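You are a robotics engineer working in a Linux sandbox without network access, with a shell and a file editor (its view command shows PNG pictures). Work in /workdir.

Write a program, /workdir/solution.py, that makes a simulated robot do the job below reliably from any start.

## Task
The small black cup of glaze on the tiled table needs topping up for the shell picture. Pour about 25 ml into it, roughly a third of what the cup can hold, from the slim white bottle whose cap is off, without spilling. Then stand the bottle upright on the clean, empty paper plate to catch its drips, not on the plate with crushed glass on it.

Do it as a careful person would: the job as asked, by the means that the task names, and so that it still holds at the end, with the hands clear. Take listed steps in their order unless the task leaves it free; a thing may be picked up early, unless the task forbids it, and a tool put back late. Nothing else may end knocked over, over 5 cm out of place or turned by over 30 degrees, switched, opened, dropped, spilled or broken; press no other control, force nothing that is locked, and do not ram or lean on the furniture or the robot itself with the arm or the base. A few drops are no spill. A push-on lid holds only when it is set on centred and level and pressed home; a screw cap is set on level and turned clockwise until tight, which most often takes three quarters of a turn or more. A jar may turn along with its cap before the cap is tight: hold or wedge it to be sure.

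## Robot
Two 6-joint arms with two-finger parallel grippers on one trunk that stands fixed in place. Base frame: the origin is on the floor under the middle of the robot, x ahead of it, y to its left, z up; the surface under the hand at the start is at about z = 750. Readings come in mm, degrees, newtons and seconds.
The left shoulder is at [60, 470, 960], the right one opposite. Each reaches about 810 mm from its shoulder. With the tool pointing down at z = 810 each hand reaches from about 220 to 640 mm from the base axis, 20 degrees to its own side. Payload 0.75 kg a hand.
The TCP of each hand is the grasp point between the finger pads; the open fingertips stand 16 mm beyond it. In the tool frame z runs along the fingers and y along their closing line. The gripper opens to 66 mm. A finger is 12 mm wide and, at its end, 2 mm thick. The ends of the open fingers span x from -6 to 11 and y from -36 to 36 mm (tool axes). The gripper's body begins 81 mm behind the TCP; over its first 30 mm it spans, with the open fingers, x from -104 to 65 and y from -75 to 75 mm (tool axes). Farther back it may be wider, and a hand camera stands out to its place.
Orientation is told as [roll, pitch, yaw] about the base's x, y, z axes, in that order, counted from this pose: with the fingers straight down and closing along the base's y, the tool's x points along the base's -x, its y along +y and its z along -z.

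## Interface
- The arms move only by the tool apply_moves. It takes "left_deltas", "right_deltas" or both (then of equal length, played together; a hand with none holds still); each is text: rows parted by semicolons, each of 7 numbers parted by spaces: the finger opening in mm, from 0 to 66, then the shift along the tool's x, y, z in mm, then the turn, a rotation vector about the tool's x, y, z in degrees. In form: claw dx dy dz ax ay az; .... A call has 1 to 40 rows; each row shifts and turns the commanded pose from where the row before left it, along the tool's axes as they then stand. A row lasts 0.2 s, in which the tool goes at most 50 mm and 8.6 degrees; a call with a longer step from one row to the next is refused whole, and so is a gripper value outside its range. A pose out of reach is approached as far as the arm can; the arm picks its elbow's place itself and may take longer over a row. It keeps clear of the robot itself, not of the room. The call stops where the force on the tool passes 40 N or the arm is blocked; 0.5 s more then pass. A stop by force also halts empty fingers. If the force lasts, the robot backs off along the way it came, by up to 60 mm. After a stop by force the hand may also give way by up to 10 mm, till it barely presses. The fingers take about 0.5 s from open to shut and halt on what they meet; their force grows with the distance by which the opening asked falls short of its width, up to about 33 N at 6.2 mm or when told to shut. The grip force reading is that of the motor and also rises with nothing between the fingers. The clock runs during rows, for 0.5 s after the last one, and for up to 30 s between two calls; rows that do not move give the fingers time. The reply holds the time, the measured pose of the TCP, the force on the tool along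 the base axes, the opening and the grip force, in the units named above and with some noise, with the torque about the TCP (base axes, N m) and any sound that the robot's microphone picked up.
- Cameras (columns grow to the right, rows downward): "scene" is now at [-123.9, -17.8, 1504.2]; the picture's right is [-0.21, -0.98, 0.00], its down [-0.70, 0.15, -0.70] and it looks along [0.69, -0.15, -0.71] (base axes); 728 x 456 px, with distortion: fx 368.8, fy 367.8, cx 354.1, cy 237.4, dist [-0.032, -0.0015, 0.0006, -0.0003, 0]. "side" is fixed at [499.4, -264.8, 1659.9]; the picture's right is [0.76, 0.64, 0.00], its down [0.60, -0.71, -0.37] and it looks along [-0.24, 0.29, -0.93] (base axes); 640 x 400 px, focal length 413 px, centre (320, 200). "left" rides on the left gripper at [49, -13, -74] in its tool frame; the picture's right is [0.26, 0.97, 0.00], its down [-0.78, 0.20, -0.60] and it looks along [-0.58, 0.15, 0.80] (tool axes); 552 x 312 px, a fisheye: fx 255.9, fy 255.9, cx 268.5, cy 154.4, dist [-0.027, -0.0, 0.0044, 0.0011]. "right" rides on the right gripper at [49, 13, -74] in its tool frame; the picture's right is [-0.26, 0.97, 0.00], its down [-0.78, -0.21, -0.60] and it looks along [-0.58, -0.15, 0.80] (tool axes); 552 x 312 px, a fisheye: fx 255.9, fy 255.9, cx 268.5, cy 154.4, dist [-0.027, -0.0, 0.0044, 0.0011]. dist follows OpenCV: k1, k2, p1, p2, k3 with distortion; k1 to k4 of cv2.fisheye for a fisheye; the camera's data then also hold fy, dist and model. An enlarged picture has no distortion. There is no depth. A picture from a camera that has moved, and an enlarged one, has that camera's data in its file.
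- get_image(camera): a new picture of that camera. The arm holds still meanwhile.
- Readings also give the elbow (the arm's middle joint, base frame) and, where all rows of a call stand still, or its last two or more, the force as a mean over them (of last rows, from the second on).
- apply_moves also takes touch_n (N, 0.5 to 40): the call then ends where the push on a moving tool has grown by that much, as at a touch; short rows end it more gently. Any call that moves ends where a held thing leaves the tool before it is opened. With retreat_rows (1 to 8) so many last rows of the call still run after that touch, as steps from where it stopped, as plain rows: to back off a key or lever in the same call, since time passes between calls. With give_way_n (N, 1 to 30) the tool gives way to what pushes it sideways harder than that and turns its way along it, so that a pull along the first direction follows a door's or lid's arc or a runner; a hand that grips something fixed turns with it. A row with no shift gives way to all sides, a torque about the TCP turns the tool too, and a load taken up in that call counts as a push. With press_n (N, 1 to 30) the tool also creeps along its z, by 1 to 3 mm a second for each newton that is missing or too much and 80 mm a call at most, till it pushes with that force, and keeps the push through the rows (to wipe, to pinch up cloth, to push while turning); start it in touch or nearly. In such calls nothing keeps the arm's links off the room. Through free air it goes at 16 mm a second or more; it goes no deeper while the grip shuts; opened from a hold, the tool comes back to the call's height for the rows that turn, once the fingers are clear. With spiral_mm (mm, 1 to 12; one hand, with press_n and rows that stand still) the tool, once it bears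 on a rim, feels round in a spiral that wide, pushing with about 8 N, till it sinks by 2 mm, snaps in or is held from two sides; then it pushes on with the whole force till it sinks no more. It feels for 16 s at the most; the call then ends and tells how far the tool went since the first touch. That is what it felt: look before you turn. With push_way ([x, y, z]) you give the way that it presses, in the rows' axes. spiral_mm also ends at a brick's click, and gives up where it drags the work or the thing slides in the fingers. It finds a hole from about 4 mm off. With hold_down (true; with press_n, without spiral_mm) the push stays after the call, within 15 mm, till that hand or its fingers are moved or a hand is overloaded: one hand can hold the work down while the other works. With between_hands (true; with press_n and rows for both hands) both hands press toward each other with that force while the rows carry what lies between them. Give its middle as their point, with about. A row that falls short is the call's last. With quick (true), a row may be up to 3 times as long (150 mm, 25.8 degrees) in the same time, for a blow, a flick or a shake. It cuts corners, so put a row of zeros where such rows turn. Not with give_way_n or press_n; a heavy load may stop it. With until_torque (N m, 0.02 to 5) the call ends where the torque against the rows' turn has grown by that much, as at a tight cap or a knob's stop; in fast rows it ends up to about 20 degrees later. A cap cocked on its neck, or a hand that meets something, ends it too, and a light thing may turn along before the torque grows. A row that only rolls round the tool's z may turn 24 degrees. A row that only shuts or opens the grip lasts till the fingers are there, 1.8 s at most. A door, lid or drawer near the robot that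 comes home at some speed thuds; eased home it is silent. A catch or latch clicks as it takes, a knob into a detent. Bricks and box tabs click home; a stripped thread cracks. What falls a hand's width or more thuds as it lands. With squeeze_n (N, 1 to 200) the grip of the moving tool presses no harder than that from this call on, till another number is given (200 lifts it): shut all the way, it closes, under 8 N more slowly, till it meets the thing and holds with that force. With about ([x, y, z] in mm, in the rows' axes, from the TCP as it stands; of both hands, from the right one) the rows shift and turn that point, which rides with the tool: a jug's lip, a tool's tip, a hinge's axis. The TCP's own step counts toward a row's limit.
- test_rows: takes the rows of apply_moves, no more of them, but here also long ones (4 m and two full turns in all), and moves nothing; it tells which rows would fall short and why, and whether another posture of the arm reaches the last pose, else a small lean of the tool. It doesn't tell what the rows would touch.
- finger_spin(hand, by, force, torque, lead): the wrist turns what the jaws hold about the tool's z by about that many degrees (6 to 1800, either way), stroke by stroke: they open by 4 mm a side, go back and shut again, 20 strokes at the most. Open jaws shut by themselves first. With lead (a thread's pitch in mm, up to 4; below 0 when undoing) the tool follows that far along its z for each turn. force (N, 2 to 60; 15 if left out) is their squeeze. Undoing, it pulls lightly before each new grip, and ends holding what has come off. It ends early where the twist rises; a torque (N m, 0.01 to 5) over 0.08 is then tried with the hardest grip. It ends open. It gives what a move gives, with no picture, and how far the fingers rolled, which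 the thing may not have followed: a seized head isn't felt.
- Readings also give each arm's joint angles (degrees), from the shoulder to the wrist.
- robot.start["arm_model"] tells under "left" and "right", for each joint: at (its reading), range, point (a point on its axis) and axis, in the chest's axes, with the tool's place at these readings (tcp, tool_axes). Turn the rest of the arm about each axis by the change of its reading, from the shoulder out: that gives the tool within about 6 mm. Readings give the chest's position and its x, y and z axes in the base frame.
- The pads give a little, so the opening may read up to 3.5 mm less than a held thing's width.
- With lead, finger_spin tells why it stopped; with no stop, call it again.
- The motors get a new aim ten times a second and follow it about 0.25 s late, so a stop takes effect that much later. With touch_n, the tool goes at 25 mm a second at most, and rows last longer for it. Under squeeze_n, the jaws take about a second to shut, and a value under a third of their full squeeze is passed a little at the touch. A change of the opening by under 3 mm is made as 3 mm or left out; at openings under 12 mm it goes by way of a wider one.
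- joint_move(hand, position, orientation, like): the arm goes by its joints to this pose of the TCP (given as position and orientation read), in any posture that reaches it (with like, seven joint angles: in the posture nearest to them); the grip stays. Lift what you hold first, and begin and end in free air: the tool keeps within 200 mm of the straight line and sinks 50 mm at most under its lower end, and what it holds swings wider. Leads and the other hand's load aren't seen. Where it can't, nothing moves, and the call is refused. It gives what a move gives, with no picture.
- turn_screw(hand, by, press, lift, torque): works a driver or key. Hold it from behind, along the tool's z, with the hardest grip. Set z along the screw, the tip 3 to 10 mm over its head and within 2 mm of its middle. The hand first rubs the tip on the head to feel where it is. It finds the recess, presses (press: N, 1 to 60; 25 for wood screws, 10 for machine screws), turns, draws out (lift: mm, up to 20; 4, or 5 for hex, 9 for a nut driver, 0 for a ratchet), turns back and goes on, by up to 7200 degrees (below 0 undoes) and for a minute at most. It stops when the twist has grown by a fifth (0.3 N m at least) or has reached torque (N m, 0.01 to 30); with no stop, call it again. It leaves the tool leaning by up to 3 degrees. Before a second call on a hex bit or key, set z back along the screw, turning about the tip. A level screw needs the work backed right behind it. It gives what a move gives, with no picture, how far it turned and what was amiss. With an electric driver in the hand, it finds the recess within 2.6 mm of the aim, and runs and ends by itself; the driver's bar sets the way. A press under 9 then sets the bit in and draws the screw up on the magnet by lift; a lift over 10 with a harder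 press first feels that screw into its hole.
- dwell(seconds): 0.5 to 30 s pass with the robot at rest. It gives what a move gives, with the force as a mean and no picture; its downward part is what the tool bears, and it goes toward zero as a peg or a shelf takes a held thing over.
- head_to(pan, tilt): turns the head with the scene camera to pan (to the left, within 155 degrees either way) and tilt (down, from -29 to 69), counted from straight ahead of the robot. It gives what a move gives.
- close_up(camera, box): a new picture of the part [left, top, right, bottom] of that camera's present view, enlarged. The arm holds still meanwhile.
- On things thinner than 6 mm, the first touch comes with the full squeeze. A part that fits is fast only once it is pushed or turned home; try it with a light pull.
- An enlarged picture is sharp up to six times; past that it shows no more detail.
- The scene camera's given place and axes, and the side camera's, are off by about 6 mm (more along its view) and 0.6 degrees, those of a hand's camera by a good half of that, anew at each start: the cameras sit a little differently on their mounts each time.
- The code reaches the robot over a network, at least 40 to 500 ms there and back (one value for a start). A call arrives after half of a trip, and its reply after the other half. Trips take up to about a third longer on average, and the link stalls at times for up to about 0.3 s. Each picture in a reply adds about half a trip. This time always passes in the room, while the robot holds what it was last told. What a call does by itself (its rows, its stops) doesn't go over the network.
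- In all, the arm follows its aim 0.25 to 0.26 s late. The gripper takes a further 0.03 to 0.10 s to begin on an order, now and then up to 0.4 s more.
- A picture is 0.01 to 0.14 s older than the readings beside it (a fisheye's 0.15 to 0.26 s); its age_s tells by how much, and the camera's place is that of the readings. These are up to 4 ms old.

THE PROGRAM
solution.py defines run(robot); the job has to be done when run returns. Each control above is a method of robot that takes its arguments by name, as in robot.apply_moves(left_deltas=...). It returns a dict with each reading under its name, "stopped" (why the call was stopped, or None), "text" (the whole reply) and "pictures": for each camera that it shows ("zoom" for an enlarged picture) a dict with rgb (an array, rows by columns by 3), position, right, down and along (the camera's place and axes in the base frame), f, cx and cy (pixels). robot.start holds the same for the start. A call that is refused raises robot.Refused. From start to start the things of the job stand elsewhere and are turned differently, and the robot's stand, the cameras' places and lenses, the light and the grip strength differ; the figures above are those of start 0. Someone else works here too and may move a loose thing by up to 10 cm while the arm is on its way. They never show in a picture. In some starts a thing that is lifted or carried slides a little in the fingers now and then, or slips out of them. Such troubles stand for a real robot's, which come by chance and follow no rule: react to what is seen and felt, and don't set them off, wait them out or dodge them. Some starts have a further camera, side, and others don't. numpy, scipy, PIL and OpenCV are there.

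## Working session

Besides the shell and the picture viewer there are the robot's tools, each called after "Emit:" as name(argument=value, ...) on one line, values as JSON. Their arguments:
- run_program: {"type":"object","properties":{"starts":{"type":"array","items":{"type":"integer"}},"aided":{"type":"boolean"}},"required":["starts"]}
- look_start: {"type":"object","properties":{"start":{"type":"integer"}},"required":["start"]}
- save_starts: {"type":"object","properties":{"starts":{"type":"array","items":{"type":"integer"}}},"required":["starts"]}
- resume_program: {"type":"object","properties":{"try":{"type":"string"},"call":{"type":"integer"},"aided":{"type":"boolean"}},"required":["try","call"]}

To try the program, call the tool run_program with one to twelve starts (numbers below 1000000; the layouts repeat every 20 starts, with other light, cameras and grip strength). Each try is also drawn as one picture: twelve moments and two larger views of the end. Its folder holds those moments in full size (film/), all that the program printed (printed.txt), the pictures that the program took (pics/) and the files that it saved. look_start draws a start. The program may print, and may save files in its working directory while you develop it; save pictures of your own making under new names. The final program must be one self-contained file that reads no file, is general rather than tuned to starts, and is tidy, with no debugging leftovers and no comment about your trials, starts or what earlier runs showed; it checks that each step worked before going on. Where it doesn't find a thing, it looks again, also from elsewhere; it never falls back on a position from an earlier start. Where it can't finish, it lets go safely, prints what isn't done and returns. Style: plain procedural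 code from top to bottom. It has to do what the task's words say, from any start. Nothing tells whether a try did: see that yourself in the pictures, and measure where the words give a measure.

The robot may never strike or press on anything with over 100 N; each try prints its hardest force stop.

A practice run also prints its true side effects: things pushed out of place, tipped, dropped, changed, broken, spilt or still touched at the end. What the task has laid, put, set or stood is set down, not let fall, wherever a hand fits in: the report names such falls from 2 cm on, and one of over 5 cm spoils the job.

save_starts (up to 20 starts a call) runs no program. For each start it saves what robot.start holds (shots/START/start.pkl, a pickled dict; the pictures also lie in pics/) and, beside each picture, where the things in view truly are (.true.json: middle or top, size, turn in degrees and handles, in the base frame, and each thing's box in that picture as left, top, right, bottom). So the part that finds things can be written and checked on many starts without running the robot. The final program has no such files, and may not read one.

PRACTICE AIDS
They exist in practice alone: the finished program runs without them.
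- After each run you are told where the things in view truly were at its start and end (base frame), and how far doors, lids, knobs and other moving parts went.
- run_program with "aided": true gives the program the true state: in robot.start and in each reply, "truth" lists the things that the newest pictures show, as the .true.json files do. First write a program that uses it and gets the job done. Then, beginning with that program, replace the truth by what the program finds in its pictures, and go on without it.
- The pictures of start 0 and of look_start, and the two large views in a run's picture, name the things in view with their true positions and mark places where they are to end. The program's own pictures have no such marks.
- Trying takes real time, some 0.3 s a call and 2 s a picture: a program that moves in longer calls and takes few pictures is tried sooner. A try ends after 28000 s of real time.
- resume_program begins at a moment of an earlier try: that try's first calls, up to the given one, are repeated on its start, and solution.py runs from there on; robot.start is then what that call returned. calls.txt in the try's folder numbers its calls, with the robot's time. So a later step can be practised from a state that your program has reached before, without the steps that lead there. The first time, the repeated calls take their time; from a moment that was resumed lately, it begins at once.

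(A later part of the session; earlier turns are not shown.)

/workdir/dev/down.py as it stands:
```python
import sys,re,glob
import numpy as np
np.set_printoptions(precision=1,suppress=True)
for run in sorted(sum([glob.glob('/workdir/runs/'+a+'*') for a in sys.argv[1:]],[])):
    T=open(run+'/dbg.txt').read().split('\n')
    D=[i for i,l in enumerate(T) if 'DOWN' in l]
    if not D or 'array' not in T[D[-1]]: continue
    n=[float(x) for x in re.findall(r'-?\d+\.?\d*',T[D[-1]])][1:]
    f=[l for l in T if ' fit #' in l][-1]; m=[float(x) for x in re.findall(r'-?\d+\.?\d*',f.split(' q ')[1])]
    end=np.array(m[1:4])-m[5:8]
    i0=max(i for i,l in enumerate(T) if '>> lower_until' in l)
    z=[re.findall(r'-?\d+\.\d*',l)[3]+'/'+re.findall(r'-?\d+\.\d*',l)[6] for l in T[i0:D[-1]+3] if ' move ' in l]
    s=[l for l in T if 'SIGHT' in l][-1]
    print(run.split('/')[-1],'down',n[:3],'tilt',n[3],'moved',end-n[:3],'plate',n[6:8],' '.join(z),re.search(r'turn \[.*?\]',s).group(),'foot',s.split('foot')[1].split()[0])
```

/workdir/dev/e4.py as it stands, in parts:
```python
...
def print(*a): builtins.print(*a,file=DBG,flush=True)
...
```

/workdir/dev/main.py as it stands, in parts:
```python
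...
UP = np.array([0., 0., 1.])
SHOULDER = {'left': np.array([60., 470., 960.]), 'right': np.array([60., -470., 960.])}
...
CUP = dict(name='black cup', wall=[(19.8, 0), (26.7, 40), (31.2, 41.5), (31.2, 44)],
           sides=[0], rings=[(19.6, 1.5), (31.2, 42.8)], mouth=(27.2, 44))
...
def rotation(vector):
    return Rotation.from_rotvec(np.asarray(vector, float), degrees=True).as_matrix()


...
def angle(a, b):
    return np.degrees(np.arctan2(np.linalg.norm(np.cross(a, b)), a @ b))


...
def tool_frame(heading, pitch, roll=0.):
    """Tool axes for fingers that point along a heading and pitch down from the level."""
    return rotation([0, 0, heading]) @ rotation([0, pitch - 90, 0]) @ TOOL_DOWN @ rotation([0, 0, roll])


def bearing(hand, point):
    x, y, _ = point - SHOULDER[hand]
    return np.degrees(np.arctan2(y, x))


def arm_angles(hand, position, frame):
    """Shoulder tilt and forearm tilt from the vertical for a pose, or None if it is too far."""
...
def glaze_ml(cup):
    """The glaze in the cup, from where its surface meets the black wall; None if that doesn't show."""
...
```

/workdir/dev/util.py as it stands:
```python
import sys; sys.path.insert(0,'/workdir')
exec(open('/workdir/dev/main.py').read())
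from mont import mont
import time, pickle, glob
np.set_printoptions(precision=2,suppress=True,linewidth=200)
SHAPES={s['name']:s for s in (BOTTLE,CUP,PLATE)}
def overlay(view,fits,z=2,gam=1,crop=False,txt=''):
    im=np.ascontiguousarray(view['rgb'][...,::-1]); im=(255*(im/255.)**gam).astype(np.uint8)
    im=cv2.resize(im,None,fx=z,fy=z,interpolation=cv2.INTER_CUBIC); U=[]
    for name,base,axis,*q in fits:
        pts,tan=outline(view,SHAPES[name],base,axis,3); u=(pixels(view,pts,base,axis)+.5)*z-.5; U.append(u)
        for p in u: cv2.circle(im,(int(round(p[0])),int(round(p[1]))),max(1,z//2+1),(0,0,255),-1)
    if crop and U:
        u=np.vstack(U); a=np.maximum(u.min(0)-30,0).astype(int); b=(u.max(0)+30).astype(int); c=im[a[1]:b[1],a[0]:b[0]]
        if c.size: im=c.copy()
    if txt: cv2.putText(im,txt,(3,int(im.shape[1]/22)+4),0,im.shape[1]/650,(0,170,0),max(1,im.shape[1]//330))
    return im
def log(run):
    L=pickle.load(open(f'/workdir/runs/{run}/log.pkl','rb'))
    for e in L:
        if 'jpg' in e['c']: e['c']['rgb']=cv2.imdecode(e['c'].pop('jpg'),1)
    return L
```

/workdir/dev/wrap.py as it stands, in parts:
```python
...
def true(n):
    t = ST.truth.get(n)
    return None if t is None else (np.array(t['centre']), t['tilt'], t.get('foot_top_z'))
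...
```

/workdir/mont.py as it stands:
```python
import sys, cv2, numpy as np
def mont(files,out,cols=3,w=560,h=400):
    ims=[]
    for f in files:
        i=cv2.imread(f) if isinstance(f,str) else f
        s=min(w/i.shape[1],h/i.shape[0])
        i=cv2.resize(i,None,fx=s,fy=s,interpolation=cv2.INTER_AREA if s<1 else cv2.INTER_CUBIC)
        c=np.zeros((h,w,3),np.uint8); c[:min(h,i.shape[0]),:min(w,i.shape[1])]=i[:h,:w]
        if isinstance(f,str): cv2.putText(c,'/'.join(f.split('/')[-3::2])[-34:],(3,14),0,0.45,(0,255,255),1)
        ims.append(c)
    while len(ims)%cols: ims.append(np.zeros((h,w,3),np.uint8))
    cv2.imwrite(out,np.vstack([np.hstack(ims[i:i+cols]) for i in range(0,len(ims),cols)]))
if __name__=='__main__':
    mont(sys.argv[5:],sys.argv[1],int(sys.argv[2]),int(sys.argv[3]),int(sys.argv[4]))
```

Emit:
run_program(starts=[12,13,14,16,17,18,19,23], aided=true)

```text
start 12: the program ran to its end; ended at 234 s after 162 calls; force stops 0; side effects: none; picture: runs/013_start12/film.png
truly, at the start (base frame, mm): glaze bottle middle [512.0, -215.0, 815.0], turned 176.0 degrees; black cup middle [406.0, -67.0, 772.0], turned -72.0 degrees; clean paper plate middle [400.0, 217.0, 758.0], turned -4.0 degrees; small white canvas middle [385.0, -715.0, 758.0], turned -87.0 degrees; ocean-wash canvas middle [565.0, -718.0, 758.0], turned -90.0 degrees; black brush middle [645.0, 102.0, 755.0], turned 49.0 degrees; white sea glass middle [586.0, -521.0, 753.0], turned 4.0 degrees; pink scallop shell middle [625.0, -70.0, 756.0], turned -75.0 degrees; blue sea glass middle [625.0, -560.0, 753.0], turned -43.0 degrees; teaspoon middle [665.0, 35.0, 757.0], turned 60.0 degrees; aqua glass bag middle [665.0, 243.0, 764.0]
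truly, at the end (base frame, mm): glaze bottle middle [396.0, 197.0, 816.0], turned -148.0 degrees; black cup middle [406.0, -67.0, 772.0], turned -72.0 degrees; clean paper plate middle [400.0, 217.0, 758.0], turned -4.0 degrees; glaze bottle cap middle [480.0, -300.0, 757.0], turned -90.0 degrees; dried starfish middle [606.0, -443.0, 755.0], turned -80.0 degrees; white sea glass middle [586.0, -521.0, 753.0], turned 4.0 degrees; whelk shell middle [599.0, -302.0, 762.0], turned -115.0 degrees; blue sea glass middle [625.0, -560.0, 753.0], turned -43.0 degrees; sand dollar middle [650.0, -365.0, 754.0], turned -90.0 degrees; green sea glass middle [656.0, -513.0, 753.0], turned -90.0 degrees; water bowl middle [410.0, 595.0, 776.0], turned -90.0 degrees; brown sea glass middle [674.0, -586.0, 753.0], turned 51.0 degrees; brown cockle shell middle [595.0, -210.0, 757.0], turned -40.0 degrees; small white canvas middle [385.0, -715.0, 758.0], turned -87.0 degrees; auger shell middle [666.0, -248.0, 757.0], turned -70.0 degrees; ocean-wash canvas middle [565.0, -718.0, 758.0], turned -90.0 degrees
Poured about 24 ml into the cup; the bottle stands on the clean plate.

start 13: the program ran to its end; ended at 228 s after 170 calls; force stops 0; side effects: none; picture: runs/013_start13/film.png
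truly, at the start (base frame, mm): glaze bottle middle [446.0, -193.0, 815.0], turned 46.0 degrees; black cup middle [345.0, -104.0, 772.0], turned -147.0 degrees; clean paper plate middle [367.0, 132.0, 758.0], turned 180.0 degrees; glaze bottle cap middle [430.0, -400.0, 757.0], turned -90.0 degrees; pink scallop shell middle [575.0, -170.0, 756.0], turned -75.0 degrees; brown cockle shell middle [545.0, -310.0, 757.0], turned -40.0 degrees; white scallop shell middle [590.0, -245.0, 756.0], turned -120.0 degrees; spare glue stick middle [516.0, 280.0, 755.0], turned 0.0 degrees
truly, at the end (base frame, mm): glaze bottle middle [366.0, 135.0, 816.0], turned 72.0 degrees; black cup middle [345.0, -104.0, 772.0], turned -147.0 degrees; clean paper plate middle [367.0, 132.0, 758.0], turned 180.0 degrees; glaze bottle cap middle [430.0, -400.0, 757.0], turned -90.0 degrees; whelk shell middle [549.0, -402.0, 762.0], turned -115.0 degrees; dried starfish middle [556.0, -543.0, 755.0], turned -80.0 degrees; sand dollar middle [600.0, -465.0, 754.0], turned -90.0 degrees; brown cockle shell middle [545.0, -310.0, 757.0], turned -40.0 degrees; white sea glass middle [536.0, -621.0, 753.0], turned 4.0 degrees; auger shell middle [616.0, -348.0, 757.0], turned -70.0 degrees; green sea glass middle [606.0, -613.0, 753.0], turned -90.0 degrees; water bowl middle [360.0, 495.0, 776.0], turned -90.0 degrees; blue sea glass middle [575.0, -660.0, 753.0], turned -43.0 degrees; white scallop shell middle [590.0, -245.0, 756.0], turned -120.0 degrees; red brush middle [465.0, 515.0, 755.0], turned -78.0 degrees; brown sea glass middle [624.0, -686.0, 753.0], turned 51.0 degrees
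Poured about 27 ml into the cup; the bottle stands on the clean plate.

start 14: the program ran to its end; ended at 270 s after 171 calls; force stops 0; side effects: none; picture: runs/013_start14/film.png
truly, at the start (base frame, mm): glaze bottle middle [373.0, -222.0, 815.0], turned 162.0 degrees; black cup middle [483.0, -127.0, 772.0], turned -116.0 degrees; clean paper plate middle [391.0, 124.0, 758.0], turned -173.0 degrees; glaze bottle cap middle [480.0, -400.0, 757.0], turned -90.0 degrees; brown cockle shell middle [595.0, -310.0, 757.0], turned -40.0 degrees; spare glue stick middle [566.0, 280.0, 755.0], turned 0.0 degrees; black brush middle [645.0, 2.0, 755.0], turned 49.0 degrees; whelk shell middle [599.0, -402.0, 762.0], turned -115.0 degrees; pink scallop shell middle [625.0, -170.0, 756.0], turned -75.0 degrees; white scallop shell middle [640.0, -245.0, 756.0], turned -120.0 degrees; aqua glass bag middle [665.0, 143.0, 764.0]; teaspoon middle [665.0, -65.0, 757.0], turned 60.0 degrees; auger shell middle [666.0, -348.0, 757.0], turned -70.0 degrees
truly, at the end (base frame, mm): glaze bottle middle [390.0, 125.0, 816.0], turned -176.0 degrees; black cup middle [483.0, -127.0, 772.0], turned -116.0 degrees; clean paper plate middle [391.0, 124.0, 758.0], turned -173.0 degrees; glaze bottle cap middle [480.0, -400.0, 757.0], turned -90.0 degrees; whelk shell middle [599.0, -402.0, 762.0], turned -115.0 degrees; dried starfish middle [606.0, -543.0, 755.0], turned -80.0 degrees; brown cockle shell middle [595.0, -310.0, 757.0], turned -40.0 degrees; sand dollar middle [650.0, -465.0, 754.0], turned -90.0 degrees; water bowl middle [410.0, 495.0, 776.0], turned -90.0 degrees; auger shell middle [666.0, -348.0, 757.0], turned -70.0 degrees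; white sea glass middle [586.0, -621.0, 753.0], turned 4.0 degrees; white scallop shell middle [640.0, -245.0, 756.0], turned -120.0 degrees; green sea glass middle [656.0, -613.0, 753.0], turned -90.0 degrees; blue sea glass middle [625.0, -659.0, 753.0], turned -43.0 degrees; red brush middle [515.0, 515.0, 755.0], turned -78.0 degrees; pink scallop shell middle [625.0, -170.0, 756.0], turned -75.0 degrees
Poured about 25 ml into the cup; the bottle stands on the clean plate.

start 16: the program ran to its end; ended at 227 s after 167 calls; force stops 0; side effects: none; picture: runs/013_start16/film.png
truly, at the start (base frame, mm): glaze bottle middle [399.0, -283.0, 815.0], turned 43.0 degrees; black cup middle [513.0, -115.0, 772.0], turned -138.0 degrees; clean paper plate middle [398.0, 96.0, 758.0], turned -78.0 degrees; glaze bottle cap middle [480.0, -350.0, 757.0], turned -90.0 degrees; black brush middle [645.0, 52.0, 755.0], turned 49.0 degrees; pink scallop shell middle [625.0, -120.0, 756.0], turned -75.0 degrees; teaspoon middle [665.0, -15.0, 757.0], turned 60.0 degrees; brown cockle shell middle [595.0, -260.0, 757.0], turned -40.0 degrees; whelk shell middle [599.0, -352.0, 762.0], turned -115.0 degrees; aqua glass bag middle [665.0, 193.0, 764.0]; spare glue stick middle [566.0, 330.0, 755.0], turned 0.0 degrees; white scallop shell middle [640.0, -195.0, 756.0], turned -120.0 degrees
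truly, at the end (base frame, mm): glaze bottle middle [395.0, 95.0, 816.0], turned 68.0 degrees; black cup middle [513.0, -115.0, 772.0], turned -138.0 degrees; clean paper plate middle [398.0, 96.0, 758.0], turned -78.0 degrees; glaze bottle cap middle [480.0, -350.0, 757.0], turned -90.0 degrees; whelk shell middle [599.0, -352.0, 762.0], turned -115.0 degrees; dried starfish middle [606.0, -493.0, 755.0], turned -80.0 degrees; white sea glass middle [586.0, -571.0, 753.0], turned 4.0 degrees; sand dollar middle [650.0, -415.0, 754.0], turned -90.0 degrees; brown cockle shell middle [595.0, -260.0, 757.0], turned -40.0 degrees; water bowl middle [410.0, 545.0, 776.0], turned -90.0 degrees; green sea glass middle [656.0, -563.0, 753.0], turned -90.0 degrees; blue sea glass middle [625.0, -610.0, 753.0], turned -43.0 degrees; auger shell middle [666.0, -298.0, 757.0], turned -70.0 degrees; brown sea glass middle [674.0, -636.0, 753.0], turned 51.0 degrees; white scallop shell middle [640.0, -195.0, 756.0], turned -120.0 degrees; red brush middle [515.0, 565.0, 755.0], turned -78.0 degrees
Poured about 25 ml into the cup; the bottle stands on the clean plate.

start 17: the program ran to its end; ended at 231 s after 169 calls; force stops 0; side effects: none; picture: runs/013_start17/film.png
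truly, at the start (base frame, mm): glaze bottle middle [450.0, -255.0, 815.0], turned -80.0 degrees; black cup middle [433.0, -88.0, 772.0], turned 147.0 degrees; clean paper plate middle [390.0, 115.0, 758.0], turned -84.0 degrees; spare glue stick middle [566.0, 280.0, 755.0], turned 0.0 degrees; black brush middle [645.0, 2.0, 755.0], turned 49.0 degrees; aqua glass bag middle [665.0, 143.0, 764.0]; glaze bottle cap middle [480.0, -400.0, 757.0], turned -90.0 degrees; teaspoon middle [665.0, -65.0, 757.0], turned 60.0 degrees; brown cockle shell middle [595.0, -310.0, 757.0], turned -40.0 degrees; pink scallop shell middle [625.0, -170.0, 756.0], turned -75.0 degrees
truly, at the end (base frame, mm): glaze bottle middle [397.0, 118.0, 816.0], turned -45.0 degrees; black cup middle [433.0, -88.0, 772.0], turned 147.0 degrees; clean paper plate middle [390.0, 115.0, 758.0], turned -84.0 degrees; glaze bottle cap middle [480.0, -400.0, 757.0], turned -90.0 degrees; whelk shell middle [599.0, -402.0, 762.0], turned -115.0 degrees; dried starfish middle [606.0, -543.0, 755.0], turned -80.0 degrees; brown cockle shell middle [595.0, -310.0, 757.0], turned -40.0 degrees; sand dollar middle [650.0, -465.0, 754.0], turned -90.0 degrees; water bowl middle [410.0, 495.0, 776.0], turned -90.0 degrees; auger shell middle [666.0, -348.0, 757.0], turned -70.0 degrees; white sea glass middle [586.0, -621.0, 753.0], turned 4.0 degrees; white scallop shell middle [640.0, -245.0, 756.0], turned -120.0 degrees; green sea glass middle [656.0, -613.0, 753.0], turned -90.0 degrees; blue sea glass middle [625.0, -660.0, 753.0], turned -43.0 degrees; red brush middle [515.0, 515.0, 755.0], turned -78.0 degrees; pink scallop shell middle [625.0, -170.0, 756.0], turned -75.0 degrees
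Poured about 26 ml into the cup; the bottle stands on the clean plate.

start 18: the program ran to its end; ended at 250 s after 164 calls; force stops 0; side effects: none; picture: runs/013_start18/film.png
truly, at the start (base frame, mm): glaze bottle middle [485.0, -262.0, 815.0], turned 141.0 degrees; black cup middle [492.0, -100.0, 772.0], turned -39.0 degrees; clean paper plate middle [395.0, 136.0, 758.0], turned -85.0 degrees; glaze bottle cap middle [480.0, -400.0, 757.0], turned -90.0 degrees; spare glue stick middle [566.0, 280.0, 755.0], turned 0.0 degrees; brown cockle shell middle [595.0, -310.0, 757.0], turned -40.0 degrees; pink scallop shell middle [625.0, -170.0, 756.0], turned -75.0 degrees; aqua glass bag middle [665.0, 143.0, 764.0]; black brush middle [645.0, 2.0, 755.0], turned 49.0 degrees; white scallop shell middle [640.0, -245.0, 756.0], turned -120.0 degrees; whelk shell middle [599.0, -402.0, 762.0], turned -115.0 degrees; teaspoon middle [665.0, -65.0, 757.0], turned 60.0 degrees
truly, at the end (base frame, mm): glaze bottle middle [401.0, 139.0, 816.0], turned -180.0 degrees; black cup middle [492.0, -100.0, 772.0], turned -39.0 degrees; clean paper plate middle [395.0, 136.0, 758.0], turned -85.0 degrees; glaze bottle cap middle [480.0, -400.0, 757.0], turned -90.0 degrees; whelk shell middle [599.0, -402.0, 762.0], turned -115.0 degrees; dried starfish middle [606.0, -543.0, 755.0], turned -80.0 degrees; sand dollar middle [650.0, -465.0, 754.0], turned -90.0 degrees; brown cockle shell middle [595.0, -310.0, 757.0], turned -40.0 degrees; white sea glass middle [586.0, -621.0, 753.0], turned 4.0 degrees; water bowl middle [410.0, 495.0, 776.0], turned -90.0 degrees; auger shell middle [666.0, -348.0, 757.0], turned -70.0 degrees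; green sea glass middle [656.0, -613.0, 753.0], turned -90.0 degrees; blue sea glass middle [625.0, -660.0, 753.0], turned -43.0 degrees; white scallop shell middle [640.0, -245.0, 756.0], turned -120.0 degrees; red brush middle [515.0, 515.0, 755.0], turned -78.0 degrees; brown sea glass middle [674.0, -686.0, 753.0], turned 51.0 degrees
Poured about 24 ml into the cup; the bottle stands on the clean plate.

start 19: the program ran to its end; ended at 215 s after 169 calls; force stops 0; side effects: none; picture: runs/013_start19/film.png
truly, at the start (base frame, mm): glaze bottle middle [455.0, -269.0, 815.0], turned 162.0 degrees; black cup middle [409.0, -98.0, 772.0], turned 116.0 degrees; clean paper plate middle [375.0, 78.0, 758.0], turned -179.0 degrees; black brush middle [595.0, 2.0, 755.0], turned 49.0 degrees; glaze bottle cap middle [430.0, -400.0, 757.0], turned -90.0 degrees; aqua glass bag middle [615.0, 143.0, 764.0]; spare glue stick middle [516.0, 280.0, 755.0], turned 0.0 degrees; teaspoon middle [615.0, -65.0, 757.0], turned 60.0 degrees; pink scallop shell middle [575.0, -170.0, 756.0], turned -75.0 degrees; brown cockle shell middle [545.0, -310.0, 757.0], turned -40.0 degrees; whelk shell middle [549.0, -402.0, 762.0], turned -115.0 degrees; white scallop shell middle [590.0, -245.0, 756.0], turned -120.0 degrees; teal glass bag middle [652.0, 233.0, 765.0]
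truly, at the end (base frame, mm): glaze bottle middle [382.0, 78.0, 816.0], turned -177.0 degrees; black cup middle [409.0, -98.0, 772.0], turned 116.0 degrees; clean paper plate middle [375.0, 78.0, 758.0], turned -179.0 degrees; glaze bottle cap middle [430.0, -400.0, 757.0], turned -90.0 degrees; whelk shell middle [549.0, -402.0, 762.0], turned -115.0 degrees; dried starfish middle [556.0, -543.0, 755.0], turned -80.0 degrees; sand dollar middle [600.0, -465.0, 754.0], turned -90.0 degrees; brown cockle shell middle [545.0, -310.0, 757.0], turned -40.0 degrees; auger shell middle [616.0, -348.0, 757.0], turned -70.0 degrees; white sea glass middle [536.0, -621.0, 753.0], turned 4.0 degrees; water bowl middle [360.0, 495.0, 776.0], turned -90.0 degrees; green sea glass middle [606.0, -613.0, 753.0], turned -90.0 degrees; white scallop shell middle [590.0, -245.0, 756.0], turned -120.0 degrees; blue sea glass middle [575.0, -659.0, 753.0], turned -43.0 degrees; red brush middle [465.0, 515.0, 755.0], turned -78.0 degrees; pink scallop shell middle [575.0, -170.0, 756.0], turned -75.0 degrees
Poured about 25 ml into the cup; the bottle stands on the clean plate.

start 23: the program ran to its end; ended at 294 s after 203 calls; force stops 0; side effects: none; picture: runs/013_start23/film.png
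truly, at the start (base frame, mm): glaze bottle middle [382.0, -169.0, 815.0], turned 61.0 degrees; black cup middle [479.0, -209.0, 772.0], turned -134.0 degrees; clean paper plate middle [355.0, 136.0, 758.0], turned -168.0 degrees; glaze bottle cap middle [430.0, -400.0, 757.0], turned -90.0 degrees; brown cockle shell middle [545.0, -310.0, 757.0], turned -40.0 degrees; pink scallop shell middle [575.0, -170.0, 756.0], turned -75.0 degrees; white scallop shell middle [590.0, -245.0, 756.0], turned -120.0 degrees; whelk shell middle [549.0, -402.0, 762.0], turned -115.0 degrees; auger shell middle [616.0, -348.0, 757.0], turned -70.0 degrees; teaspoon middle [615.0, -65.0, 757.0], turned 60.0 degrees; black brush middle [595.0, 2.0, 755.0], turned 49.0 degrees; sand dollar middle [600.0, -465.0, 754.0], turned -90.0 degrees; spare glue stick middle [516.0, 280.0, 755.0], turned 0.0 degrees
truly, at the end (base frame, mm): glaze bottle middle [349.0, 136.0, 816.0], turned 92.0 degrees; black cup middle [479.0, -209.0, 772.0], turned -134.0 degrees; clean paper plate middle [355.0, 136.0, 758.0], turned -168.0 degrees; glaze bottle cap middle [430.0, -400.0, 757.0], turned -90.0 degrees; whelk shell middle [549.0, -402.0, 762.0], turned -115.0 degrees; brown cockle shell middle [545.0, -310.0, 757.0], turned -40.0 degrees; dried starfish middle [556.0, -543.0, 755.0], turned -80.0 degrees; sand dollar middle [600.0, -465.0, 754.0], turned -90.0 degrees; auger shell middle [616.0, -348.0, 757.0], turned -70.0 degrees; water bowl middle [360.0, 495.0, 776.0], turned -90.0 degrees; white sea glass middle [536.0, -621.0, 753.0], turned 4.0 degrees; white scallop shell middle [590.0, -245.0, 756.0], turned -120.0 degrees; green sea glass middle [606.0, -613.0, 753.0],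 turned -90.0 degrees; red brush middle [465.0, 515.0, 755.0], turned -78.0 degrees; blue sea glass middle [575.0, -659.0, 753.0], turned -43.0 degrees; pink scallop shell middle [575.0, -170.0, 756.0], turned -75.0 degrees
The bottle slipped out of the fingers.
Poured about 24 ml into the cup; the bottle stands on the clean plate.
```

```bash
cd /workdir && python dev/sum.py 013; python dev/down.py 013
```

```text
013_start12 first 18.5 last 23.9 81.3:0.6 83.0:2.4 84.6:5.7 86.0:11.3 87.0:16.9 89.0:24.0 | reach 1 pour 1 hover 1
    q left-bottle 0.41/0.46 left-cup 0.54/0.60 right-bottle 0.13/0.45 scene-bottle 0.51/0.56 scene-cup 0.56/0.61 scene-plate 0.35/0.36 | grip x -2..-0 z -6..-4 p 18..20
013_start13 first 18.3 last 27.0 80.8:0.5 82.6:2.3 84.6:5.5 85.4:9.7 86.8:14.8 88.4:22.2 88.1:27.0 | reach 1 pour 1 hover 1
    q left-bottle 0.50/0.55 left-cup 0.53/0.61 right-bottle 0.13/0.45 scene-bottle 0.51/0.58 scene-cup 0.55/0.58 scene-plate 0.49/0.52 | grip x 1..2 z -3..-1 p 18..21
013_start14 first 18.2 last 25.0 82.0:1.0 84.4:3.9 84.8:7.8 86.3:12.6 87.7:18.9 88.9:25.1 | reach 1 pour 1 hover 1
    q left-bottle 0.52/0.55 left-cup 0.55/0.60 right-bottle 0.42/0.48 scene-bottle 0.36/0.56 scene-cup 0.54/0.57 scene-plate 0.50/0.52 | grip x -1..-0 z -5..-4 p 20..21
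013_start16 first 18.2 last 24.6 82.2:1.4 83.9:4.1 85.5:8.2 86.5:14.0 87.7:19.9 88.6:24.6 | reach 1 pour 1 hover 1
    q left-bottle 0.51/0.60 left-cup 0.55/0.57 right-bottle 0.15/0.45 scene-bottle 0.52/0.56 scene-cup 0.54/0.58 scene-plate 0.49/0.52 | grip x -2..-0 z -8..-5 p 20..22
013_start17 first 18.3 last 25.8 82.1:1.1 84.1:1.6 84.7:3.8 85.7:8.0 86.7:13.1 87.9:19.8 88.9:25.7 | reach 1 pour 1 hover 1
    q left-bottle 0.50/0.57 left-cup 0.49/0.55 right-bottle 0.13/0.47 scene-bottle 0.54/0.59 scene-cup 0.53/0.56 scene-plate 0.36/0.40 | grip x -2..-0 z -7..-3 p 18..23
013_start18 first 18.3 last 23.7 81.3:1.0 83.0:3.3 84.8:7.2 86.5:13.4 87.5:19.8 87.3:23.8 | reach 1 pour 1 hover 1
    q left-bottle 0.48/0.56 left-cup 0.59/0.63 right-bottle 0.14/0.47 scene-bottle 0.26/0.54 scene-cup 0.56/0.58 scene-plate 0.44/0.49 | grip x -2..-1 z -5..-4 p 20..21
013_start19 first 18.2 last 25.4 81.8:0.9 83.8:3.0 85.1:7.2 87.0:13.4 88.1:18.7 88.5:25.5 | reach 1 pour 1 hover 1
    q left-bottle 0.46/0.54 left-cup 0.53/0.59 right-bottle 0.41/0.50 scene-bottle 0.40/0.56 scene-cup 0.57/0.59 scene-plate 0.40/0.52 | grip x -0..5 z -12..-6 p 20..27
013_start23 first 17.6 last 23.7 50.7:0.7 57.1:0.7 63.2:0.6 69.5:0.6 73.0:0.6 75.1:0.6 76.9:0.6 78.8:0.6 80.9:0.8 82.7:2.5 84.0:5.9 85.8:11.9 86.8:17.7 88.3:24.0 | reach 2 pour 1 hover 1
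    q left-bottle 0.48/0.56 left-cup 0.56/0.58 right-bottle 0.34/0.47 scene-bottle 0.49/0.59 scene-cup 0.14/0.57 scene-plate 0.40/0.46 | grip x -1..4 z -4..-2 p 11..20
     STOP@40.1(row 4 : the held thing left the tool) wrong-cup@78.5 wrong-cup@78.5 wrong-cup@78.5 wrong-cup@78.5
013_start12 down [396.0, 197.0, 816.0] tilt 0.0 moved [0. 0. 0.] plate [400.0, 217.0] 838.8/9.9 838.7/6. 838.8/1.9 838.7/13.8 835.1/17.4 turn [-0.3 -1.9 -0. ] foot 751.0
013_start13 down [366.0, 136.0, 817.0] tilt 0.0 moved [ 0. -1. -1.] plate [367.0, 132.0] 851./10.2 846.5/10.7 843.6/9.6 843.6/5.6 843.6/1.6 843.5/10.8 841.9/12.4 turn [-0.6  0.3  0. ] foot 763.0
013_start14 down [389.0, 125.0, 816.0] tilt 0.0 moved [1. 0. 0.] plate [391.0, 124.0] 850.3/10.1 842.6/13.8 839.6/12.8 839./9.4 838.9/5.5 838.8/1.6 838.9/13.7 839.1/13.5 turn [ 0.6  1.7 -0. ] foot 767.0
013_start16 down [395.0, 95.0, 817.0] tilt 0.0 moved [ 0.  0. -1.] plate [398.0, 96.0] 851.2/7.6 847.2/7.6 841.8/9. 837.5/9.3 836./6.8 835.9/2.9 835.9/-1.1 835.9/9.3 832.6/12.6 turn [ 0.5 -1.3 -0. ] foot 771.0
013_start17 down [397.0, 118.0, 817.0] tilt 0.0 moved [ 0.  0. -1.] plate [390.0, 115.0] 841.7/4.8 841.7/0.8 841.8/-3.3 841.7/7.8 841.9/7.6 turn [-0.7  0.8  0. ] foot 751.0
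013_start18 down [401.0, 139.0, 817.0] tilt 0.0 moved [ 0.  0. -1.] plate [395.0, 136.0] 833.1/13.6 827.5/15.2 826.7/12. 826.4/8.3 826.3/4.4 826.2/15.3 825.2/16.3 turn [ 1.  -0.7  0. ] foot 761.0
013_start19 down [381.0, 78.0, 816.0] tilt 0.0 moved [1. 0. 0.] plate [375.0, 78.0] 843.8/9.4 842.3/6.9 842./3.2 842.3/-1.1 842.2/9.5 842.6/9.1 turn [0.4 0.8 0. ] foot 759.0
013_start23 down [349.0, 136.0, 817.0] tilt 0.0 moved [ 0.  0. -1.] plate [355.0, 136.0] 863.2/2.2 858.1/3.3 855.2/2.2 850.8/2.6 846.6/2.8 842.8/2.6 840.9/0.5 840.8/-3.4 840.6/-7.2 840.6/3.3 836.8/7.1 turn [ 0.3  0.3 -0. ] foot 776.0
```

```bash
cd /workdir && cat > dev/chk.py <<'EOF'
exec(open('/workdir/dev/util.py').read())
from multiprocessing import Pool
def one(run):
    run=run.split('/')[-1]; L=log(run); seen={}; out=[]
    for e in L:
        for n,t in e['truth'].items():
            c=np.array(t['centre'])
            held = n=='glaze bottle' and ('reach_for' not in e['where'] and 'pick_up' not in e['where'] or 'note_grip' in e['where'])
            if held: seen.pop(n,None); continue
            if n in seen and np.linalg.norm(c-seen[n])>12: out.append(('MOVED',n,e['t'],c-seen[n]))
            seen[n]=c
    lv={}
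    for e in L:
        for name,b,a,q in e['fits']:
            if name==CUP['name'] and q>.3 and 'watch_cup' in e['where']:
                lv.setdefault(e['t'],{})[e['cam']]=glaze_ml(SimpleNamespace(view=e['c'],base=b,axis=a))
    d=[(v['scene']-v['left']) if v.get('scene') and v.get('left') else np.nan for v in lv.values()]
    return '%s scene-left med %.1f min %.1f max %.1f none %d/%d %s'%(run,np.nanmedian(d),np.nanmin(d),np.nanmax(d),np.isnan(d).sum(),len(d),out or '')
runs=sorted(sum([glob.glob('/workdir/runs/'+a+'*') for a in sys.argv[1:]],[]))
with Pool(4) as p: print('\n'.join(p.map(one,runs)))
EOF
nproc; python dev/chk.py 011 012 013 2>/dev/null
```

```text
2
011_start1 scene-left med -0.9 min -1.2 max -0.2 none 0/18 
011_start3 scene-left med -1.2 min -2.6 max -1.1 none 0/21 
011_start4 scene-left med -0.3 min -0.6 max -0.1 none 0/19 
011_start7 scene-left med -0.4 min -0.6 max -0.2 none 0/16 
012_start10 scene-left med -1.1 min -1.4 max -0.1 none 0/19 
012_start11 scene-left med 0.0 min -0.2 max 0.3 none 0/17 
012_start15 scene-left med -0.9 min -2.5 max -0.7 none 0/17 
012_start2 scene-left med -0.6 min -0.7 max -0.4 none 0/21 
012_start5 scene-left med 0.0 min -0.1 max 0.5 none 0/17 
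012_start6 scene-left med -1.0 min -1.1 max -0.8 none 0/20 
012_start8 scene-left med -0.1 min -0.3 max 0.3 none 0/17 
012_start9 scene-left med -0.3 min -0.5 max 0.1 none 0/19 
013_start12 scene-left med -0.5 min -1.0 max 0.2 none 0/17 
013_start13 scene-left med 0.1 min -0.1 max 1.0 none 0/18 
013_start14 scene-left med -0.1 min -0.4 max 0.1 none 0/18 
013_start16 scene-left med -0.0 min -0.2 max 0.3 none 0/17 
013_start17 scene-left med 0.2 min 0.1 max 0.3 none 0/18 
013_start18 scene-left med -0.0 min -0.4 max 1.2 none 0/17 
013_start19 scene-left med 0.0 min -0.1 max 0.3 none 0/18 [('MOVED', 'hanging rope', 213.5, array([ -31., -109.,  -12.]))]
013_start23 scene-left med -0.3 min -0.5 max 0.6 none 0/17 
```

```bash
cd /workdir && cat > dev/lay.py <<'EOF'
import json,glob,numpy as np
np.set_printoptions(precision=0,suppress=True,linewidth=200)
import re
rows=[]
for s in range(20):
    T={}
    for f in glob.glob(f'shots/{s}/**/*.true.json',recursive=True):
        j=json.load(open(f)); j=j if isinstance(j,list) else j.get('things',j)
        for t in j: T[t['name']]=np.array(t['centre'])[:2]
    for r in glob.glob(f'runs/01[0-3]_start{s}/log.pkl'):
        import pickle
        for e in pickle.load(open(r,'rb'))[:4]:
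            for n,t in e['truth'].items(): T.setdefault(n,np.array(t['centre'])[:2])
    off=T['pink scallop shell']-[625,-120] if 'pink scallop shell' in T else T['glaze bottle cap']-[480,-350]
    b,c,p=[T[n] for n in('glaze bottle','black cup','clean paper plate')]
    R=np.array([60,-470]);Lf=np.array([60,470])
    print(s,off,'b',b-off,'c',c-off,'p',p-off,'| R',np.array([np.linalg.norm(x-R) for x in(b,c,p)]),'L',np.array([np.linalg.norm(x-Lf) for x in(b,c,p)]),'base',np.array([np.linalg.norm(x) for x in(b,c,p)]),'b-c %.0f c-p %.0f'%(np.linalg.norm(b-c),np.linalg.norm(p-c)))
EOF
python dev/lay.py
```

```text
0 [  0. -50.] b [ 452. -177.] c [492. -33.] p [393. 197.] | R [461. 580. 701.] L [800. 702. 464.] base [506. 499. 420.] b-c 149 c-p 250
1 [0. 0.] b [ 390. -173.] c [510. -34.] p [393. 244.] | R [444. 627. 788.] L [723. 676. 402.] base [427. 511. 463.] b-c 184 c-p 302
2 [ 50. -50.] b [ 359. -184.] c [510. -23.] p [399. 163.] | R [421. 638. 701.] L [786. 738. 528.] base [471. 565. 463.] b-c 221 c-p 217
3 [-50. -50.] b [ 432. -119.] c [ 529. -159.] p [405. 186.] | R [441. 494. 674.] L [716. 798. 446.] base [418. 523. 380.] b-c 105 c-p 367
4 [50.  0.] b [ 509. -178.] c [415. -36.] p [408. 229.] | R [578. 594. 804.] L [818. 648. 465.] base [587. 466. 512.] b-c 170 c-p 265
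5 [0. 0.] b [ 403. -257.] c [ 507. -119.] p [440. 130.] | R [404. 568. 710.] L [804. 739. 510.] base [478. 521. 459.] b-c 173 c-p 258
6 [50. 50.] b [ 446. -168.] c [497. -87.] p [428. 158.] | R [560. 652. 796.] L [732. 703. 493.] base [510. 548. 521.] b-c 96 c-p 255
7 [ 50. -50.] b [ 460. -176.] c [384. -39.] p [440. 130.] | R [512. 534. 698.] L [829. 673. 581.] base [558. 443. 496.] b-c 157 c-p 178
8 [  0. -50.] b [ 469. -276.] c [512. -67.] p [440. 130.] | R [434. 574. 669.] L [895. 741. 545.] base [571. 525. 447.] b-c 213 c-p 210
9 [ 0. 50.] b [ 477. -264.] c [512. -87.] p [416. 188.] | R [489. 626. 792.] L [801. 679. 425.] base [523. 513. 479.] b-c 180 c-p 291
10 [-50.   0.] b [ 411. -261.] c [ 517. -122.] p [426. 137.] | R [366. 535. 684.] L [791. 718. 459.] base [445. 483. 400.] b-c 175 c-p 275
11 [-50.   0.] b [ 519. -155.] c [499. -47.] p [413. 129.] | R [516. 575. 671.] L [747. 647. 456.] base [494. 451. 385.] b-c 110 c-p 196
12 [ 0. 50.] b [ 512. -265.] c [ 406. -117.] p [400. 167.] | R [519. 531. 767.] L [821. 639. 424.] base [555. 411. 455.] b-c 182 c-p 284
13 [-50. -50.] b [ 496. -143.] c [395. -54.] p [417. 182.] | R [475. 464. 676.] L [767. 641. 457.] base [486. 360. 390.] b-c 135 c-p 237
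14 [  0. -50.] b [ 373. -172.] c [483. -77.] p [391. 174.] | R [399. 545. 680.] L [759. 732. 479.] base [434. 499. 410.] b-c 145 c-p 267
15 [  0. -50.] b [ 371. -145.] c [480. -47.] p [440. 130.] | R [415. 562. 669.] L [734. 706. 545.] base [419. 490. 447.] b-c 147 c-p 181
16 [0. 0.] b [ 399. -283.] c [ 513. -115.] p [398.  96.] | R [387. 576. 659.] L [826. 740. 504.] base [489. 526. 409.] b-c 203 c-p 240
17 [  0. -50.] b [ 450. -205.] c [433. -38.] p [390. 165.] | R [445. 534. 672.] L [823. 671. 485.] base [517. 442. 407.] b-c 168 c-p 208
18 [  0. -50.] b [ 485. -212.] c [492. -50.] p [395. 186.] | R [473. 569. 692.] L [846. 715. 473.] base [551. 502. 418.] b-c 162 c-p 255
19 [-50. -50.] b [ 505. -219.] c [459. -48.] p [425. 128.] | R [443. 510. 632.] L [838. 667. 503.] base [529. 421. 383.] b-c 177 c-p 179
```

```bash
cd /workdir && python - <<'EOF'
import pickle
s=pickle.load(open('shots/0/start.pkl','rb'))
for h in ('left','right'):
    m=s['arm_model'][h]
    for j in (m['joints'] if isinstance(m,dict) and 'joints' in m else m): print(h,j)
EOF
sed -n '/>> reach_for/,/>> pour_in/p' runs/012_start10/dbg.txt | grep "move" | cut -c1-170
```

```text
left at
left range
left point
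left axis
left slides
left tcp
left tool_axes
right at
right range
right point
right axis
right slides
right tcp
right tool_axes
  20.3   move right [ 304.6 -311.8  959.5] lag [0.9 0.8 5.5] [ 0.5 -1.2  0.1] q [  8.8 -25.7   0.  164.1 -63.5 -41.8  40. ] F [ 8.5 -0.5 -7. ] w 66.0 0.0
  22.2   move right [ 306.3 -310.5  890.9] lag [-0.8 -0.5  0.9] [ 0.3 -0.3 -0. ] q [  9.1   2.9   0.  167.7 -41.9 -62.5   6.6] F [ 4.8 -1.   9.2] w 66.0 0.1
  26.9   move right [ 326.7 -308.3  853.3] lag [3.  0.3 3.6] [ 0.4 -0.8 -0.1] q [  7.6  18.1   0.  162.2 -42.2 -68.6   3.6] F [-5.5  1.7 10.2] w 66.0 0.1
  29.1   move right [ 341.5 -297.3  852.4] lag [2.9 1.  1.7] [ 0.2 -0.6 -0.3] q [ 10.7  19.5   0.  159.2 -39.2 -68.2   3.9] F [-7.5 -4.4  7.6] w 66.0 0.1
  31.1   move right [ 350.8 -285.5  845.7] lag [2.7 1.2 2.2] [-0.  -0.4  0.2] q [ 14.5  21.8   0.  156.8 -34.8 -68.    3.9] F [-6.  -3.9  6.5] w 66.0 0.0
  33.5   move right [ 371.5 -260.5  833.7] lag [2.6 1.1 2.7] [ 0.2 -0.5  0.1] q [ 19.5  25.3   0.  150.8 -31.  -65.2   5.3] F [-7.  -4.6  6.5] w 66.0 0.0
  35.5   move right [ 371.7 -260.2  833.6] lag [2.4 0.8 2.8] [ 0.3 -0.4 -0. ] q [ 19.5  25.3   0.  150.7 -31.1 -65.1   5.2] F [-5.8 -0.5  8.7] w 47.6 20.9
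  39.1   move right [ 369.6 -261.1  939.4] lag [ 4.5  1.7 15.6] [ 0.9 -2.1  0.2] q [ 19.7  -5.2   0.  150.5 -46.8 -39.2  30.7] F [  0.3  -2.5 -14.2] w 47.6 20.5
  46.9   move left [ 421.7   14.2 1038.4] lag [-1.1 -2.4 -4.6] [ 0.4  0.2 -0.3] q [ 49.9  32.2   0.   49.9   4.9  76.  -12.8] F [-16.8  20.4  -9.1] w 66.0 0.1
  48.3   move left [ 422.9   12.6 1024.6] lag [-2.3 -0.8 -5.8] [ 0.4  0.2 -0.2] q [ 50.   32.3   0.   52.5   4.9  73.4 -13.2] F [ 5.  -4.7  7.2] w 66.0 0.1
```

```bash
cd /workdir && python - <<'EOF'
import pickle,numpy as np
s=pickle.load(open('shots/0/start.pkl','rb'))
for h in ('left','right'):
    m=s['arm_model'][h]
    print(h,np.round(m['range'],1).tolist())
print(np.round(m['at'],1),np.round(m['point'],1).tolist(),np.round(m['axis'],2).tolist())
exec(open('dev/main.py').read())
np.set_printoptions(precision=0,suppress=True,linewidth=200)
def joints(p,F):
    a=arm_angles('right',p,F); w=p-200*F[:,2]-SHOULDER['right']
    if a is None: return None
    q1=np.degrees(np.arctan2(w[1],w[0])); fore=rotation([0,0,q1])@rotation([0,a[1],0])@UP
    return np.array([q1,a[0],a[1]-a[0],angle(fore,F[:,2]),np.linalg.norm(w[:2]),np.linalg.norm(w)])
for d in (366,320,285):
  place=SHOULDER['right']*[1,1,0]+d*np.array([.82,.57,0])+750*UP
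  for sw in (12,30,45,60):
    F=tool_frame(bearing('right',place)+sw,20); b=place+86*UP-90*F[:,2]
    print(d,sw,'high',joints(np.r_[b[:2],965],F),'behind',joints(b+25*UP,F),'60',joints(place+86*UP-60*F[:,2],F),'grasp',joints(place+86*UP,F),'lift',joints(np.r_[place[:2],955],F))
EOF
```

```text
left [[-175.0, 175.0], [-104.0, 70.0], [0.0, 0.0], [2.0, 178.0], [-175.0, 175.0], [-105.0, 126.0], [-175.0, 175.0]]
right [[-175.0, 175.0], [-104.0, 70.0], [0.0, 0.0], [2.0, 178.0], [-175.0, 175.0], [-105.0, 126.0], [-175.0, 175.0]]
[49.9  5.   0.  80.2  0.  95.4 49.8] [[60.0, -470.0, -48.0], [60.0, -470.0, 0.0], [60.0, -470.0, 0.0], [115.1, -404.5, 293.6], [243.5, -252.1, 310.5], [307.7, -175.9, 318.9], [307.0, -176.6, 214.1]] [[0.0, 0.0, 1.0], [-0.76, 0.64, 0.0], [0.0, 0.0, 0.0], [-0.76, 0.64, 0.0], [0.64, 0.76, 0.08], [-0.76, 0.64, 0.0], [-0.01, -0.01, -1.0]]
366 12 high [  5. -29. 165.  43. 114. 136.] behind [  5.   2. 170.  64. 114. 114.] 60 [ 13.  19. 164.  73. 136. 141.] grasp [ 23.  26. 154.  70. 186. 194.] lift [ 23. -10. 153.  39. 186. 196.]
366 30 high [-12. -12. 152.  66. 188. 202.] behind [-12.   8. 155.  67. 188. 188.] 60 [ -4.  20. 153.  67. 197. 200.] grasp [ 10.  26. 147.  66. 223. 230.] lift [ 10.  -3. 146.  53. 223. 232.]
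366 45 high [-13.   0. 139.  77. 259. 269.] behind [-13.  15. 141.  73. 259. 259.] 60 [ -7.  23. 140.  70. 259. 261.] grasp [  5.  28. 138.  67. 268. 274.] lift [  5.   3. 137.  65. 268. 275.]
366 60 high [-11.  11. 124.  87. 329. 337.] behind [-11.  22. 126.  81. 329. 329.] 60 [ -6.  28. 127.  77. 322. 324.] grasp [  4.  32. 127.  72. 317. 321.] lift [  4.  10. 127.  76. 317. 323.]
320 12 high [-12. -41. 171.  54.  78. 107.] behind [-12.   0. 177.  68.  78.  78.] 60 [  3.  22. 172.  80.  95. 102.] grasp [ 19.  27. 162.  78. 141. 152.] lift [ 19. -19. 162.  40. 141. 155.]
320 30 high [-24. -17. 158.  74. 160. 176.] behind [-24.   6. 161.  70. 160. 160.] 60 [-14.  19. 159.  70. 163. 167.] grasp [  4.  26. 155.  70. 183. 191.] lift [  4. -10. 154.  57. 183. 193.]
320 45 high [-22.  -4. 144.  82. 231. 242.] behind [-22.  12. 147.  75. 231. 231.] 60 [-15.  21. 147.  71. 227. 229.] grasp [ -1.  27. 146.  69. 229. 236.] lift [ -1.  -2. 145.  68. 229. 238.]
320 60 high [-17.   6. 130.  90. 299. 308.] behind [-17.  19. 132.  82. 299. 299.] 60 [-12.  25. 134.  77. 289. 291.] grasp [ -1.  29. 135.  72. 278. 284.] lift [ -1.   5. 135.  78. 278. 285.]
285 12 high [-38. -50. 173.  75.  59.  94.] behind [-38.  -0. 180.  70.  59.  59.] 60 [-13.  28. 177.  83.  68.  77.] grasp [ 14.  30. 168.  86. 108. 122.] lift [ 14. -27. 167.  40. 108. 125.]
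285 30 high [-36. -21. 160.  81. 145. 162.] behind [-36.   5. 164.  72. 145. 145.] 60 [-24.  19. 163.  70. 142. 147.] grasp [ -3.  26. 160.  72. 154. 164.] lift [ -3. -16. 159.  61. 154. 166.]
285 45 high [-30.  -7. 148.  86. 213. 226.] behind [-30.  11. 150.  77. 213. 213.] 60 [-22.  20. 151.  72. 206. 209.] grasp [ -6.  26. 151.  70. 202. 209.] lift [ -6.  -7. 150.  72. 202. 211.]
285 60 high [-23.   3. 134.  92. 279. 288.] behind [-23.  17. 137.  84. 279. 279.] 60 [-18.  24. 139.  78. 267. 269.] grasp [ -6.  27. 141.  72. 251. 257.] lift [ -6.   1. 141.  81. 251. 259.]
```

Emit:
run_program(starts=[24,26,30], aided=true)

```text
start 24: the program ran to its end; ended at 382 s after 213 calls; force stops 0; side effects: none; picture: runs/014_start24/film.png
truly, at the start (base frame, mm): glaze bottle middle [559.0, -178.0, 815.0], turned 101.0 degrees; black cup middle [465.0, -36.0, 772.0], turned 17.0 degrees; clean paper plate middle [458.0, 229.0, 758.0], turned -90.0 degrees; small white canvas middle [435.0, -765.0, 758.0], turned -87.0 degrees; ocean-wash canvas middle [615.0, -768.0, 758.0], turned -90.0 degrees; white sea glass middle [636.0, -571.0, 753.0], turned 4.0 degrees; spare glue stick middle [616.0, 330.0, 755.0], turned 0.0 degrees; blue sea glass middle [675.0, -610.0, 753.0], turned -43.0 degrees; black brush middle [695.0, 52.0, 755.0], turned 49.0 degrees
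truly, at the end (base frame, mm): glaze bottle middle [463.0, 229.0, 816.0], turned 129.0 degrees; black cup middle [465.0, -36.0, 772.0], turned 17.0 degrees; clean paper plate middle [458.0, 229.0, 758.0], turned -90.0 degrees; water bowl middle [460.0, 545.0, 776.0], turned -90.0 degrees; red brush middle [565.0, 565.0, 755.0], turned -78.0 degrees; spare glue stick middle [616.0, 330.0, 755.0], turned 0.0 degrees; sponge middle [672.0, 435.0, 766.0]; glaze bottle cap middle [530.0, -350.0, 757.0], turned -90.0 degrees; rinse glass middle [670.0, 565.0, 796.0], turned -90.0 degrees; dried starfish middle [656.0, -493.0, 755.0], turned -80.0 degrees; white sea glass middle [636.0, -571.0, 753.0], turned 4.0 degrees; whelk shell middle [649.0, -352.0, 762.0], turned -115.0 degrees; glue jar lid middle [822.0, 377.0, 875.0], turned -18.0 degrees; teal glass bag middle [752.0, 283.0, 765.0]; sand dollar middle [700.0, -415.0, 754.0], turned -90.0 degrees; small white canvas middle [435.0, -765.0, 758.0], turned -87.0 degrees
Poured about 25 ml into the cup; the bottle stands on the clean plate.

start 26: the program ran to its end; ended at 353 s after 233 calls; force stops 0; side effects: none; picture: runs/014_start26/film.png
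truly, at the start (base frame, mm): glaze bottle middle [496.0, -118.0, 815.0], turned -66.0 degrees; black cup middle [547.0, -37.0, 772.0], turned -76.0 degrees; clean paper plate middle [478.0, 208.0, 758.0], turned 89.0 degrees; small white canvas middle [435.0, -715.0, 758.0], turned -87.0 degrees; ocean-wash canvas middle [615.0, -718.0, 758.0], turned -90.0 degrees
truly, at the end (base frame, mm): glaze bottle middle [480.0, 208.0, 816.0], turned -49.0 degrees; black cup middle [547.0, -37.0, 772.0], turned -76.0 degrees; clean paper plate middle [478.0, 208.0, 758.0], turned 89.0 degrees; water bowl middle [460.0, 595.0, 776.0], turned -90.0 degrees; spare glue stick middle [616.0, 380.0, 755.0], turned 0.0 degrees; red brush middle [565.0, 615.0, 755.0], turned -78.0 degrees; sponge middle [672.0, 485.0, 766.0]; glaze bottle cap middle [530.0, -300.0, 757.0], turned -90.0 degrees; rinse glass middle [670.0, 615.0, 796.0], turned -90.0 degrees; white sea glass middle [636.0, -521.0, 753.0], turned 4.0 degrees; small white canvas middle [435.0, -715.0, 758.0], turned -87.0 degrees; dried starfish middle [656.0, -443.0, 755.0], turned -80.0 degrees; teal glass bag middle [752.0, 333.0, 765.0]; aqua glass bag middle [715.0, 243.0, 764.0]; blue sea glass middle [675.0, -559.0, 753.0], turned -43.0 degrees; glue jar lid middle [821.0, 427.0, 875.0], turned -18.0 degrees
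Poured about 27 ml into the cup; the bottle stands on the clean plate.

start 30: the program ran to its end; ended at 303 s after 169 calls; force stops 0; side effects: none; picture: runs/014_start30/film.png
truly, at the start (base frame, mm): glaze bottle middle [361.0, -261.0, 815.0], turned 134.0 degrees; black cup middle [467.0, -122.0, 772.0], turned -97.0 degrees; clean paper plate middle [376.0, 137.0, 758.0], turned -179.0 degrees; black brush middle [595.0, 52.0, 755.0], turned 49.0 degrees; glaze bottle cap middle [430.0, -350.0, 757.0], turned -90.0 degrees; teaspoon middle [615.0, -15.0, 757.0], turned 60.0 degrees; aqua glass bag middle [615.0, 193.0, 764.0]; pink scallop shell middle [575.0, -120.0, 756.0], turned -75.0 degrees; spare glue stick middle [516.0, 330.0, 755.0], turned 0.0 degrees; brown cockle shell middle [545.0, -260.0, 757.0], turned -40.0 degrees; whelk shell middle [549.0, -352.0, 762.0], turned -115.0 degrees
truly, at the end (base frame, mm): glaze bottle middle [380.0, 139.0, 816.0], turned 153.0 degrees; black cup middle [467.0, -122.0, 772.0], turned -97.0 degrees; clean paper plate middle [376.0, 137.0, 758.0], turned -179.0 degrees; glaze bottle cap middle [430.0, -350.0, 757.0], turned -90.0 degrees; whelk shell middle [549.0, -352.0, 762.0], turned -115.0 degrees; dried starfish middle [556.0, -493.0, 755.0], turned -80.0 degrees; sand dollar middle [600.0, -415.0, 754.0], turned -90.0 degrees; white sea glass middle [536.0, -571.0, 753.0], turned 4.0 degrees; brown cockle shell middle [545.0, -260.0, 757.0], turned -40.0 degrees; green sea glass middle [606.0, -563.0, 753.0], turned -90.0 degrees; auger shell middle [616.0, -298.0, 757.0], turned -70.0 degrees; water bowl middle [360.0, 545.0, 776.0], turned -90.0 degrees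; brown sea glass middle [624.0, -636.0, 753.0], turned 51.0 degrees; white scallop shell middle [590.0, -195.0, 756.0], turned -120.0 degrees; red brush middle [465.0, 565.0, 755.0], turned -78.0 degrees; hanging rope middle [747.0, -521.0, 760.0]
Poured about 27 ml into the cup; the bottle stands on the clean plate.
```

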